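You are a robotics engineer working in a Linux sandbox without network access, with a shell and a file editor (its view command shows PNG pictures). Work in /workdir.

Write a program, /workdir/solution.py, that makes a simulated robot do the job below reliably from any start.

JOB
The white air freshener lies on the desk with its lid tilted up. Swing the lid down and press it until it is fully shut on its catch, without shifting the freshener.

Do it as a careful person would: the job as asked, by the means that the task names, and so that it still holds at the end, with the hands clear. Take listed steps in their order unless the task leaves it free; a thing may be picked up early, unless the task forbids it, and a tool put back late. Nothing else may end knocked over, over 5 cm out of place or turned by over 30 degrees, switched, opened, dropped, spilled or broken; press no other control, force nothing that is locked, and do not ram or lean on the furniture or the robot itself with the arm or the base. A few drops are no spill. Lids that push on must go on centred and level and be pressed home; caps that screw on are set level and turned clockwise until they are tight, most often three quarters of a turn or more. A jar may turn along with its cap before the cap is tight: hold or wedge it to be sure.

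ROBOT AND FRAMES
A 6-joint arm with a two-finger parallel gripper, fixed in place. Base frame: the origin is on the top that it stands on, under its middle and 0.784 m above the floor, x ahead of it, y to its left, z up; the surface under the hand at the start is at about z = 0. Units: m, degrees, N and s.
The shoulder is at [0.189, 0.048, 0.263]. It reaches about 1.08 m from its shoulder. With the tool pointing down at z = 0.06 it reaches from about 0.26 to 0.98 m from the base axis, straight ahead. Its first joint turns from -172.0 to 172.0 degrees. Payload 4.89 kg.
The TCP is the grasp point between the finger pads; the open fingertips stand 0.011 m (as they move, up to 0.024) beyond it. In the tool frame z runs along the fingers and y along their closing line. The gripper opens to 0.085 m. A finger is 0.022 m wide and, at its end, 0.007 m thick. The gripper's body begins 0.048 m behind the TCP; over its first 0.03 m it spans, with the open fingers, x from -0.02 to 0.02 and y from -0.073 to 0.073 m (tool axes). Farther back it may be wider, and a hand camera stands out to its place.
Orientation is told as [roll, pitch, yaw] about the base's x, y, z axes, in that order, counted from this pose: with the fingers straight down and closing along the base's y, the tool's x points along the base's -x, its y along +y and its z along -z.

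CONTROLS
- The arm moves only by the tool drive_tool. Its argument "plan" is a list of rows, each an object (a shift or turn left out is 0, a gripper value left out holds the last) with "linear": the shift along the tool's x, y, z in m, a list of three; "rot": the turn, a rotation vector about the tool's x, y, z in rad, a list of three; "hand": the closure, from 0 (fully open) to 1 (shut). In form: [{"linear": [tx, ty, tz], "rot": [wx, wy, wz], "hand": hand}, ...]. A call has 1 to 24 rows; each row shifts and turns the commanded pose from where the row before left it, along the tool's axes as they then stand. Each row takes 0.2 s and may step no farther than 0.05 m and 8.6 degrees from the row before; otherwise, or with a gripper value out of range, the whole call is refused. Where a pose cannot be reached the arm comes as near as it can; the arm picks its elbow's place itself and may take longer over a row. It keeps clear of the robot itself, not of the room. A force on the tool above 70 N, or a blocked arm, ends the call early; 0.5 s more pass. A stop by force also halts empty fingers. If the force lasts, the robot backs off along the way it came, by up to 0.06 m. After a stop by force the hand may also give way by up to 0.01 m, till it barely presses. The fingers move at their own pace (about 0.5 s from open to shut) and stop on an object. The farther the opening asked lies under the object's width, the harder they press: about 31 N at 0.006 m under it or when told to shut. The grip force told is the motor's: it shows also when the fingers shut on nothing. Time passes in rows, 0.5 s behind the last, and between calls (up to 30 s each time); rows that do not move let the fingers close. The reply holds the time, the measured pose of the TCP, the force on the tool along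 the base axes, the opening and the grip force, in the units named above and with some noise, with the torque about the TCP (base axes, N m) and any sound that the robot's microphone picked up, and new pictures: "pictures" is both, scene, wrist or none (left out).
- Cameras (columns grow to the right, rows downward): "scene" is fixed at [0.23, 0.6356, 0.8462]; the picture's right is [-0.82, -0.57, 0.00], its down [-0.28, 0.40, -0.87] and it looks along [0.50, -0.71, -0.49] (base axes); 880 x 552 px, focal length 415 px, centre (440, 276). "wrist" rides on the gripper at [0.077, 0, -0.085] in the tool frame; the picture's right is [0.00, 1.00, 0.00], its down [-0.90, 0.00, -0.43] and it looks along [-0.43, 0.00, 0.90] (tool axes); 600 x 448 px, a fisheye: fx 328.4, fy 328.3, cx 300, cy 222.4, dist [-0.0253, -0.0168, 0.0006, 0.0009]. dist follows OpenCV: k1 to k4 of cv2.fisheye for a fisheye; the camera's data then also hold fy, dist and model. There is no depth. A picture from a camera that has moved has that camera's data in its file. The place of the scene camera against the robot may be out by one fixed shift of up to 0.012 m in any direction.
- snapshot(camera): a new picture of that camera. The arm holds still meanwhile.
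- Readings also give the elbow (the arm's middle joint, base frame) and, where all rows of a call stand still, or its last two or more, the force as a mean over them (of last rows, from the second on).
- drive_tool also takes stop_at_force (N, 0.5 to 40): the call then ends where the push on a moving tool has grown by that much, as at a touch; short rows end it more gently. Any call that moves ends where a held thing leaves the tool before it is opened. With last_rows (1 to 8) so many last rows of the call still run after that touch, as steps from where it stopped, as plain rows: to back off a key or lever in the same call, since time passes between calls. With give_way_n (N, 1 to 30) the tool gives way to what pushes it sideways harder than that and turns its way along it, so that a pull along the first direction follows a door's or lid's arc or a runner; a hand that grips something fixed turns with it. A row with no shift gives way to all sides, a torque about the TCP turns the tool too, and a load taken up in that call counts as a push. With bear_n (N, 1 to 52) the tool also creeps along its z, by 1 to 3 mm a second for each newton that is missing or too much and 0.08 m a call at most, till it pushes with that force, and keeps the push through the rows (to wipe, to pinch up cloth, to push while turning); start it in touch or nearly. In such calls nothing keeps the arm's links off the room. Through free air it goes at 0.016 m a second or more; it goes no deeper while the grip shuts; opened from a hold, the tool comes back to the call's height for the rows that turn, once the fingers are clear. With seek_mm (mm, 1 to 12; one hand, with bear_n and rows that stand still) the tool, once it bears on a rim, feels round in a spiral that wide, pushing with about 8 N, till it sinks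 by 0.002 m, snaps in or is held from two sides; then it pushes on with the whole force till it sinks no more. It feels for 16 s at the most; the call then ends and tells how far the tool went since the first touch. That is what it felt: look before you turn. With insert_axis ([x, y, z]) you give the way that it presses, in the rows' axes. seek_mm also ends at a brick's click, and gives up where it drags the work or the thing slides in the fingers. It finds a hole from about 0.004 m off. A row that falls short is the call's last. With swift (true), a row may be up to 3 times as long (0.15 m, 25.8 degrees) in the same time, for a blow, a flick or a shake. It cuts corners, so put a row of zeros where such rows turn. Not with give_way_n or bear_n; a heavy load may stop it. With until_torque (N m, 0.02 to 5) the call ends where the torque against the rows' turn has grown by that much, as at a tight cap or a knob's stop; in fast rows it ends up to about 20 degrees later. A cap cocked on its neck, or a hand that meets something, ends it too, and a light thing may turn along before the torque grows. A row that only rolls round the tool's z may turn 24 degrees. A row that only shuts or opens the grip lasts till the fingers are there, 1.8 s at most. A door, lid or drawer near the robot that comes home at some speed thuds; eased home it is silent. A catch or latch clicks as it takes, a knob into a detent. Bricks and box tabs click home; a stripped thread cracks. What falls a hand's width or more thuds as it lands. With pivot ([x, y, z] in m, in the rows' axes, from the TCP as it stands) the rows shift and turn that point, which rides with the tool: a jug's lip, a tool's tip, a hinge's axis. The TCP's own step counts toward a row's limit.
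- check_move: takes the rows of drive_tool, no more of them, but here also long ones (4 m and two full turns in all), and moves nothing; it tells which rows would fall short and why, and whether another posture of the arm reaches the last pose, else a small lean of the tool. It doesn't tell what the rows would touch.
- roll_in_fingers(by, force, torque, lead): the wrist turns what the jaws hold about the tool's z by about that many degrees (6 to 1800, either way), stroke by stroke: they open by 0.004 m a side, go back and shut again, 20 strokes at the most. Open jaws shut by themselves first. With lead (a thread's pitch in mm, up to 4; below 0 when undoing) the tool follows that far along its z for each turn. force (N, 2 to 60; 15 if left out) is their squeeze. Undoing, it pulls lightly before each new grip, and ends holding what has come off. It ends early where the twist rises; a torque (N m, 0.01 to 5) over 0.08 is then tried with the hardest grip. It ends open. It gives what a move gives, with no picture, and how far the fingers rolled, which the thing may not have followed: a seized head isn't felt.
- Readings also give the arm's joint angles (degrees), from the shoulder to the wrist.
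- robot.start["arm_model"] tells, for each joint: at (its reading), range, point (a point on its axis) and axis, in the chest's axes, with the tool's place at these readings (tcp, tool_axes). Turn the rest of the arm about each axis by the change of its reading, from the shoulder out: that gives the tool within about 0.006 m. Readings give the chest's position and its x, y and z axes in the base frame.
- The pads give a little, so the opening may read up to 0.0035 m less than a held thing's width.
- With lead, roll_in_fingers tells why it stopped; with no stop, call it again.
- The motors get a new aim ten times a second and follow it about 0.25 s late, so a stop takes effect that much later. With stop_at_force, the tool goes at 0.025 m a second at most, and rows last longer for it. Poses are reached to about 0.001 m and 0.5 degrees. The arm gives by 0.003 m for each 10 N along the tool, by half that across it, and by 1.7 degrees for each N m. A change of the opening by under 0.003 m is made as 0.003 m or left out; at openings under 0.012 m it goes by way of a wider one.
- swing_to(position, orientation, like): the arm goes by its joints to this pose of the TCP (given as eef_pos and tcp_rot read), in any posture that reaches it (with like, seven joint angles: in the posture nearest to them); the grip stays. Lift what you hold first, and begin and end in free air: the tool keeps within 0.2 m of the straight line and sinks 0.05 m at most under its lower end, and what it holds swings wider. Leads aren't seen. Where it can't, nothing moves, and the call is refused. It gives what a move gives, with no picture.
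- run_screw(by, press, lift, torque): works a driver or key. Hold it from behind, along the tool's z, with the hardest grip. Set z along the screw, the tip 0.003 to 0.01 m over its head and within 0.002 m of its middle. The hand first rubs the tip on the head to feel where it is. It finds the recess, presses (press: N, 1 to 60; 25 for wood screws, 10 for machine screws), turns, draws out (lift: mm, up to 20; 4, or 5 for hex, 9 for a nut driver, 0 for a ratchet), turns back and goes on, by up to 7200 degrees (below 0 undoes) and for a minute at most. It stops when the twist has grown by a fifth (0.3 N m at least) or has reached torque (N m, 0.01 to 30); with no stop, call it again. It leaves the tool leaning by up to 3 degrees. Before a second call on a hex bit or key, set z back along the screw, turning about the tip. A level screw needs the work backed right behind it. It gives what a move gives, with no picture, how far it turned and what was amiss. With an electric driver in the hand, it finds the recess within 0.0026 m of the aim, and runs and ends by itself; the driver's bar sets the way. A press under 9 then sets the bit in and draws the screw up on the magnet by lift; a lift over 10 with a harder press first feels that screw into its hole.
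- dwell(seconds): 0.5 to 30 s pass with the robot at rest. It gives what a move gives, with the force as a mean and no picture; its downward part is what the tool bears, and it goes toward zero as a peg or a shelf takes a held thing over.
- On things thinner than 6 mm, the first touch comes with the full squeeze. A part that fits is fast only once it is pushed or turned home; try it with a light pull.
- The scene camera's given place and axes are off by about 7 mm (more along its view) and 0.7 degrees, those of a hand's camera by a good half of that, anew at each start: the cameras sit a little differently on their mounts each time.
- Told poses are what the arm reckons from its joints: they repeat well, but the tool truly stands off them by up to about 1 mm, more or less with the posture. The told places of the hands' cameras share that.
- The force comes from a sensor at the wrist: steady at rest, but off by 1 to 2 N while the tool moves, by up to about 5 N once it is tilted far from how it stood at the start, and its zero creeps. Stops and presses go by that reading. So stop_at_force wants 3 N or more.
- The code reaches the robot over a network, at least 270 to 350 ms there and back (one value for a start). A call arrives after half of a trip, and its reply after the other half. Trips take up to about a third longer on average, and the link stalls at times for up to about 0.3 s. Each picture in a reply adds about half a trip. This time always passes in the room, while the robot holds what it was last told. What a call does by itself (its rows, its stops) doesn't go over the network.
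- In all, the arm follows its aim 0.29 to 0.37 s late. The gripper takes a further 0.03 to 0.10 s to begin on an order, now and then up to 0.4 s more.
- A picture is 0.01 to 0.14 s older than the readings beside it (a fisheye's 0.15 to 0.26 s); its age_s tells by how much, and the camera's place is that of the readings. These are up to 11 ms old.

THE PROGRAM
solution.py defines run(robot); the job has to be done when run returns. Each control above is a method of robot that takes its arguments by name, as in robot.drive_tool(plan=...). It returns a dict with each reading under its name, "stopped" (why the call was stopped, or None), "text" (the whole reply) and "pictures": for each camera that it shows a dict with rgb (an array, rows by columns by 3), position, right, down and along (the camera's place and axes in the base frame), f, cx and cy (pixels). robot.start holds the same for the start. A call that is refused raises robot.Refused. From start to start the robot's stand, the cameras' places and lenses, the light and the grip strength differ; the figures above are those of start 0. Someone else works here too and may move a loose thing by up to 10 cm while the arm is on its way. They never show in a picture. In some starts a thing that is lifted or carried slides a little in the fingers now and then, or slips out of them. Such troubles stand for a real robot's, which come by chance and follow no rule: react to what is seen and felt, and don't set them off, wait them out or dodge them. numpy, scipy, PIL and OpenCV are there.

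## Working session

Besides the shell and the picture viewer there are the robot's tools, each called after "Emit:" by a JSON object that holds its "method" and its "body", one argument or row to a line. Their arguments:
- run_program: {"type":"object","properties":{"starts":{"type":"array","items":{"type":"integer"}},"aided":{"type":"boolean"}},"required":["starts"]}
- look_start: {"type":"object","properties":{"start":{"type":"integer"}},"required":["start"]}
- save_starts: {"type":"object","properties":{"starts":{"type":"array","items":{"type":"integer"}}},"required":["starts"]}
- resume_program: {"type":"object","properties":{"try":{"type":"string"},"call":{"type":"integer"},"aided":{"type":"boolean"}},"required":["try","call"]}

Start 0 reads:
time: 0.0
eef_pos: [0.3619, -0.4324, 0.4447]
tcp_rot: [0.1, 0.0, -0.1]
force: [0.0, 0.0, 0.0]
ft_torque: [0.0, 0.0, 0.0]
finger_gap: 0.0851
grip_force: 0.0
joint angles: [-69.8, 2.5, 0.0, 87.6, 90.0, 90.0, -69.8]
elbow: [0.0729, -0.0151, 0.6879]
chest position: [0.0001, -0.0001, 0.2631]
chest axes: [[1.0, 0.0002, 0.0], [-0.0002, 1.0, 0.0], [0.0, 0.0, 1.0]]
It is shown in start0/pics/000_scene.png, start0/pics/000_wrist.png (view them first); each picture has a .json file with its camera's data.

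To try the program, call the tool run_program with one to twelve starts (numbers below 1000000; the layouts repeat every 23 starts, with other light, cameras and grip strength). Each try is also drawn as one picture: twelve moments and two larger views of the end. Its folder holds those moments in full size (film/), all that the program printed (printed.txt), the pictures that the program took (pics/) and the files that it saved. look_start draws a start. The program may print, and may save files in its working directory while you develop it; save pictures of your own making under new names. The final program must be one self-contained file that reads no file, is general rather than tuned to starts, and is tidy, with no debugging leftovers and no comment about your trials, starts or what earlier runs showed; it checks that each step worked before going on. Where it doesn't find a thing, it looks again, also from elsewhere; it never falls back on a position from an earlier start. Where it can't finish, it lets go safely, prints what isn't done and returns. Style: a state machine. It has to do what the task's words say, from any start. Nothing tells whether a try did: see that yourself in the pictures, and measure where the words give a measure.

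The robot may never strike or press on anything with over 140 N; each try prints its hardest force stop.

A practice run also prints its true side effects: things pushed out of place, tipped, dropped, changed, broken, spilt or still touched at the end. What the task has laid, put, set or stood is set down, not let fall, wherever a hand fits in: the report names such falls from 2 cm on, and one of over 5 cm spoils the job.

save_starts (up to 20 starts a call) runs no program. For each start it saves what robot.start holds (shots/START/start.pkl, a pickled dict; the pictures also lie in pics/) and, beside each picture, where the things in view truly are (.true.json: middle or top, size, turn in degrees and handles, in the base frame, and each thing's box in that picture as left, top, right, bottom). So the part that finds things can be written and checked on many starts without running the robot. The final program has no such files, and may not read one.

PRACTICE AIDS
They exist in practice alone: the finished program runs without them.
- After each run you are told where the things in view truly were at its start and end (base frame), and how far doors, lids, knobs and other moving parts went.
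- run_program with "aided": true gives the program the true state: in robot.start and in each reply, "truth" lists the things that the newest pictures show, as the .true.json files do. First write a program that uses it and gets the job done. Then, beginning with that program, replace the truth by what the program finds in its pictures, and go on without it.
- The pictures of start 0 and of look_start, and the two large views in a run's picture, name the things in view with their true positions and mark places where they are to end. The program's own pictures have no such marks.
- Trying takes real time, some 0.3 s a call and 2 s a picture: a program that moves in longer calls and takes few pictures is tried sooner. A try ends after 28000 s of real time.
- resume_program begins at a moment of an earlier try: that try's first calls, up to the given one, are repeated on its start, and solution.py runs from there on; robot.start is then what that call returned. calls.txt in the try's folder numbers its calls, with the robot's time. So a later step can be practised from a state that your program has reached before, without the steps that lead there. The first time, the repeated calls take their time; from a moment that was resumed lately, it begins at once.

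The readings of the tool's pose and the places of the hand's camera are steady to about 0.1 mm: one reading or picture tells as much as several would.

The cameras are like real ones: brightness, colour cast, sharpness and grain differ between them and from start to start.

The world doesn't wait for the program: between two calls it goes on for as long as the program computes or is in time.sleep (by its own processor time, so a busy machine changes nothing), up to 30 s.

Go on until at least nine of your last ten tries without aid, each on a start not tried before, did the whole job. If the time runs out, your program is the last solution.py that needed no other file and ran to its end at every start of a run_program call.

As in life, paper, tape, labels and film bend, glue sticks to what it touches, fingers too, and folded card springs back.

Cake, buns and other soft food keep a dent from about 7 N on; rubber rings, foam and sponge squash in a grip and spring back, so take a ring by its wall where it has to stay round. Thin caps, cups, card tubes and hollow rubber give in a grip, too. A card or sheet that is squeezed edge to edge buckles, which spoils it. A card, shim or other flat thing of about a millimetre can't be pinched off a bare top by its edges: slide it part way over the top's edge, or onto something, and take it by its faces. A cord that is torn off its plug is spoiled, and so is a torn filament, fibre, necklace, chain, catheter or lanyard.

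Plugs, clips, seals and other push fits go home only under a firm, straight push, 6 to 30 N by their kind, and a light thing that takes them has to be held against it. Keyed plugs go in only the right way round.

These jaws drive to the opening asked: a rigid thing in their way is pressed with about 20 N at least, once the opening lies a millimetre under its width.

```bash
cd /workdir; ls -laR . | head -50; cat start0/pics/*.json
```

```text
.:
total 16
drwxr-xr-x  4 agent agent 4096 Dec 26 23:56 .
drwxr-xr-x 22 root  root  4096 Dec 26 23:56 ..
drwxr-xr-x  2 agent agent 4096 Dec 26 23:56 pics
drwxr-xr-x  3 agent agent 4096 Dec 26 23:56 start0

./pics:
total 8
drwxr-xr-x 2 agent agent 4096 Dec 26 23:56 .
drwxr-xr-x 4 agent agent 4096 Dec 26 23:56 ..

./start0:
total 12
drwxr-xr-x 3 agent agent 4096 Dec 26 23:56 .
drwxr-xr-x 4 agent agent 4096 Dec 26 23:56 ..
drwxr-xr-x 2 agent agent 4096 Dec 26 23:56 pics

./start0/pics:
total 844
drwxr-xr-x 2 agent agent   4096 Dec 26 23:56 .
drwxr-xr-x 3 agent agent   4096 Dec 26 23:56 ..
-rw-r--r-- 1 agent agent    194 Jan  1  1970 000_scene.json
-rw-r--r-- 1 agent agent 561185 Jan  1  1970 000_scene.png
-rw-r--r-- 1 agent agent    272 Jan  1  1970 000_wrist.json
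-rw-r--r-- 1 agent agent 281534 Jan  1  1970 000_wrist.png
{"position": [0.23, 0.6356, 0.8462], "right": [-0.8213, -0.5705, 0.0], "down": [-0.2812, 0.4049, -0.87], "along": [0.4963, -0.7146, -0.493], "f": 415.0, "cx": 440.0, "cy": 276.0, "age_s": 0.064}{"position": [0.2849, -0.4326, 0.5291], "right": [0.0022, 1.0, 0.0022], "down": [0.9035, -0.0029, 0.4286], "along": [0.4286, 0.001, -0.9035], "f": 328.4, "cx": 300.0, "cy": 222.4, "fy": 328.3, "dist": [-0.0253, -0.0168, 0.0006, 0.0009], "model": "fisheye", "age_s": 0.201}
```

View /workdir/start0/pics/000_scene.png

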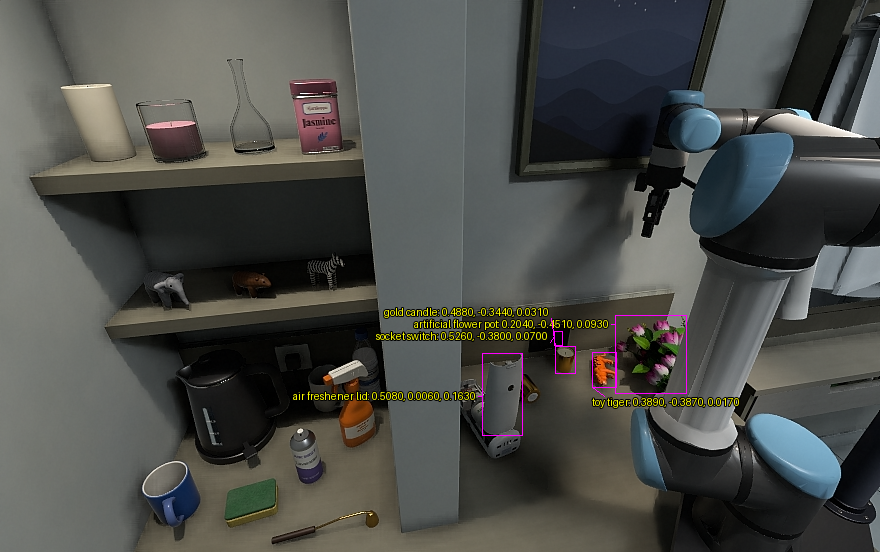

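View /workdir/start0/pics/000_wrist.png

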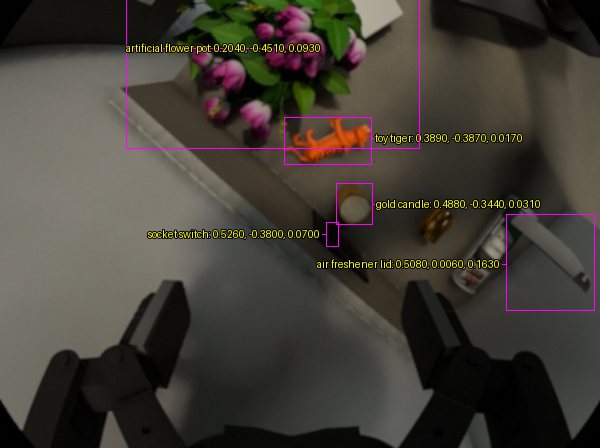

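Emit:
{"method": "save_starts", "body": {
  "starts": [0,1,2,3,4,5,6,7,8,9,10,11,12,13,14,15,16,17,18,19]
}}

```text
shots/0: start.pkl, pics/000_scene.true.json, pics/000_wrist.true.json
shots/1: start.pkl, pics/000_scene.true.json, pics/000_wrist.true.json
shots/2: start.pkl, pics/000_scene.true.json, pics/000_wrist.true.json
shots/3: start.pkl, pics/000_scene.true.json, pics/000_wrist.true.json
shots/4: start.pkl, pics/000_scene.true.json, pics/000_wrist.true.json
shots/5: start.pkl, pics/000_scene.true.json, pics/000_wrist.true.json
shots/6: start.pkl, pics/000_scene.true.json, pics/000_wrist.true.json
shots/7: start.pkl, pics/000_scene.true.json, pics/000_wrist.true.json
shots/8: start.pkl, pics/000_scene.true.json, pics/000_wrist.true.json
shots/9: start.pkl, pics/000_scene.true.json, pics/000_wrist.true.json
shots/10: start.pkl, pics/000_scene.true.json, pics/000_wrist.true.json
shots/11: start.pkl, pics/000_scene.true.json, pics/000_wrist.true.json
shots/12: start.pkl, pics/000_scene.true.json, pics/000_wrist.true.json
shots/13: start.pkl, pics/000_scene.true.json, pics/000_wrist.true.json
shots/14: start.pkl, pics/000_scene.true.json, pics/000_wrist.true.json
shots/15: start.pkl, pics/000_scene.true.json, pics/000_wrist.true.json
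shots/16: start.pkl, pics/000_scene.true.json, pics/000_wrist.true.json
shots/17: start.pkl, pics/000_scene.true.json, pics/000_wrist.true.json
shots/18: start.pkl, pics/000_scene.true.json, pics/000_wrist.true.json
shots/19: start.pkl, pics/000_scene.true.json, pics/000_wrist.true.json
```

Emit:
{"method": "save_starts", "body": {
  "starts": [20,21,22,23,24,25,26,27,28,29,30,31,32,33,34,35,36,37,38,39]
}}

```text
shots/20: start.pkl, pics/000_scene.true.json, pics/000_wrist.true.json
shots/21: start.pkl, pics/000_scene.true.json, pics/000_wrist.true.json
shots/22: start.pkl, pics/000_scene.true.json, pics/000_wrist.true.json
shots/23: start.pkl, pics/000_scene.true.json, pics/000_wrist.true.json
shots/24: start.pkl, pics/000_scene.true.json, pics/000_wrist.true.json
shots/25: start.pkl, pics/000_scene.true.json, pics/000_wrist.true.json
shots/26: start.pkl, pics/000_scene.true.json, pics/000_wrist.true.json
shots/27: start.pkl, pics/000_scene.true.json, pics/000_wrist.true.json
shots/28: start.pkl, pics/000_scene.true.json, pics/000_wrist.true.json
shots/29: start.pkl, pics/000_scene.true.json, pics/000_wrist.true.json
shots/30: start.pkl, pics/000_scene.true.json, pics/000_wrist.true.json
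shots/31: start.pkl, pics/000_scene.true.json, pics/000_wrist.true.json
shots/32: start.pkl, pics/000_scene.true.json, pics/000_wrist.true.json
shots/33: start.pkl, pics/000_scene.true.json, pics/000_wrist.true.json
shots/34: start.pkl, pics/000_scene.true.json, pics/000_wrist.true.json
shots/35: start.pkl, pics/000_scene.true.json, pics/000_wrist.true.json
shots/36: start.pkl, pics/000_scene.true.json, pics/000_wrist.true.json
shots/37: start.pkl, pics/000_scene.true.json, pics/000_wrist.true.json
shots/38: start.pkl, pics/000_scene.true.json, pics/000_wrist.true.json
shots/39: start.pkl, pics/000_scene.true.json, pics/000_wrist.true.json
```

```bash
cd /workdir; ls shots/0 shots/0/pics; cat shots/0/pics/*.true.json; nproc; free -g; python3 -c "
import pickle,cv2,scipy,numpy,sys
print(sys.version,cv2.__version__,scipy.__version__,numpy.__version__)
d=pickle.load(open('shots/0/start.pkl','rb'))
for k,v in d.items():
    if k=='pictures':
        for c,p in v.items(): print(c,{a:(b if a!='rgb' else b.shape) for a,b in p.items()})
    else: print(k,repr(v))
"; pip list 2>/dev/null
```

```text
shots/0:
pics
start.pkl

shots/0/pics:
000_scene.json
000_scene.png
000_scene.true.json
000_wrist.json
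000_wrist.png
000_wrist.true.json
{"time_s": 0.0, "things": [{"name": "air freshener lid", "centre": [0.508, 0.006, 0.163], "handles": [[0.502, 0.007, 0.256]], "moves": "turns", "axis": [-0.51, -0.86, -0.02], "pivot": [0.501, 0.012, 0.068], "now": 92.0, "shut_open": [0.0, 92.0], "box": [482, 353, 522, 435]}, {"name": "socket switch", "centre": [0.526, -0.38, 0.07], "handles": [[0.523, -0.377, 0.055], [0.525, -0.379, 0.086]], "moves": "turns", "axis": [-0.71, -0.71, 0.0], "pivot": [0.527, -0.381, 0.07], "now": -6.0, "shut_open": [-6.0, 6.0], "box": [554, 331, 562, 345]}, {"name": "toy tiger", "centre": [0.389, -0.387, 0.017], "size": [0.14, 0.035, 0.06], "yaw": 114.0, "tilt": 87, "foot_top_z": [-0.002, 0.036], "box": [592, 352, 616, 387]}, {"name": "artificial flower pot", "centre": [0.204, -0.451, 0.093], "size": [0.278, 0.215, 0.326], "yaw": -149.0, "tilt": 84, "foot_top_z": [-0.032, 0.218], "box": [615, 315, 686, 393]}, {"name": "gold candle", "centre": [0.488, -0.344, 0.031], "size": [0.051, 0.051, 0.062], "yaw": -115.0, "tilt": 0, "foot_top_z": [0.0, 0.062], "box": [555, 346, 575, 373]}]}{"time_s": 0.0, "things": [{"name": "air freshener lid", "centre": [0.508, 0.006, 0.163], "handles": [[0.502, 0.007, 0.256]], "moves": "turns", "axis": [-0.51, -0.86, -0.02], "pivot": [0.501, 0.012, 0.068], "now": 92.0, "shut_open": [0.0, 92.0], "box": [506, 214, 594, 310]}, {"name": "socket switch", "centre": [0.526, -0.38, 0.07], "handles": [[0.523, -0.377, 0.055], [0.525, -0.379, 0.086]], "moves": "turns", "axis": [-0.71, -0.71, 0.0], "pivot": [0.527, -0.381, 0.07], "now": -6.0, "shut_open": [-6.0, 6.0], "box": [326, 222, 338, 246]}, {"name": "toy tiger", "centre": [0.389, -0.387, 0.017], "size": [0.14, 0.035, 0.06], "yaw": 114.0, "tilt": 87, "foot_top_z": [-0.002, 0.036], "box":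 [284, 117, 371, 164]}, {"name": "artificial flower pot", "centre": [0.204, -0.451, 0.093], "size": [0.278, 0.215, 0.326], "yaw": -149.0, "tilt": 84, "foot_top_z": [-0.032, 0.218], "box": [126, -56, 419, 148]}, {"name": "gold candle", "centre": [0.488, -0.344, 0.031], "size": [0.051, 0.051, 0.062], "yaw": -115.0, "tilt": 0, "foot_top_z": [0.0, 0.062], "box": [336, 183, 372, 224]}]}2
               total        used        free      shared  buff/cache   available
Mem:               3           0           3           0           0           3
Swap:              0           0           0
3.13.15 (main, Aug  5 2026, 12:25:43) [GCC 15.3.0] 4.12.0 1.16.1 2.3.5
stopped None
text 'time: 0.0\neef_pos: [0.3619, -0.4324, 0.4447]\ntcp_rot: [0.1, 0.0, -0.1]\nforce: [0.0, 0.0, 0.0]\nft_torque: [0.0, 0.0, 0.0]\nfinger_gap: 0.0851\ngrip_force: 0.0\njoint angles: [-69.8, 2.5, 0.0, 87.6, 90.0, 90.0, -69.8]\nelbow: [0.0729, -0.0151, 0.6879]\nchest position: [0.0001, -0.0001, 0.2631]\nchest axes: [[1.0, 0.0002, 0.0], [-0.0002, 1.0, 0.0], [0.0, 0.0, 1.0]]'
time 0.0
eef_pos [0.3619, -0.4324, 0.4447]
tcp_rot [0.1, 0.0, -0.1]
force [0.0, 0.0, 0.0]
ft_torque [0.0, 0.0, 0.0]
finger_gap 0.0851
grip_force 0.0
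joint angles [-69.8, 2.5, 0.0, 87.6, 90.0, 90.0, -69.8]
elbow [0.0729, -0.0151, 0.6879]
chest position [0.0001, -0.0001, 0.2631]
chest axes [[1.0, 0.0002, 0.0], [-0.0002, 1.0, 0.0], [0.0, 0.0, 1.0]]
scene {'position': array([0.23  , 0.6356, 0.8462]), 'right': array([-0.8213, -0.5705,  0.    ]), 'down': array([-0.2812,  0.4049, -0.87  ]), 'along': array([ 0.4963, -0.7146, -0.493 ]), 'f': 415.0, 'cx': 440.0, 'cy': 276.0, 'age_s': 0.064, 'rgb': (552, 880, 3)}
wrist {'position': array([ 0.2849, -0.4326,  0.5291]), 'right': array([0.0022, 1.    , 0.0022]), 'down': array([ 0.9035, -0.0029,  0.4286]), 'along': array([ 0.4286,  0.001 , -0.9035]), 'f': 328.4, 'cx': 300.0, 'cy': 222.4, 'fy': 328.3, 'dist': array([-0.0253, -0.0168,  0.0006,  0.0009]), 'model': 'fisheye', 'age_s': 0.201, 'rgb': (448, 600, 3)}
arm_model {'at': [-69.83, 2.49, 0.0, 87.64, 90.02, 89.95, -69.76], 'range': [[-170.0, 170.0], [-95.0, 112.0], [0.0, 0.0], [2.0, 164.0], [-66.0, 273.0], [-170.0, 170.0], [-175.0, 175.0]], 'point': [[0.06, 0.0, 0.0], [0.1895, 0.0476, 0.0], [0.1895, 0.0476, 0.0], [0.0729, -0.0149, 0.4246], [0.2081, -0.3829, 0.4238], [0.3273, -0.3391, 0.4238], [0.3618, -0.4327, 0.3236]], 'axis': [[0.0, 0.0, 1.0], [0.9387, 0.3449, 0.0], [0.0, 0.0, 0.0], [0.9387, 0.3449, 0.0], [-0.9387, -0.3449, 0.0], [-0.3449, 0.9386, 0.0018], [0.0001, 0.0019, -1.0]], 'slides': [False, False, False, False, False, False, False], 'tcp': [0.3618, -0.4324, 0.1816], 'tool_axes': [[-1.0, 0.0011, -0.0001], [0.0011, 1.0, 0.0019], [0.0001, 0.0019, -1.0]]}
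```

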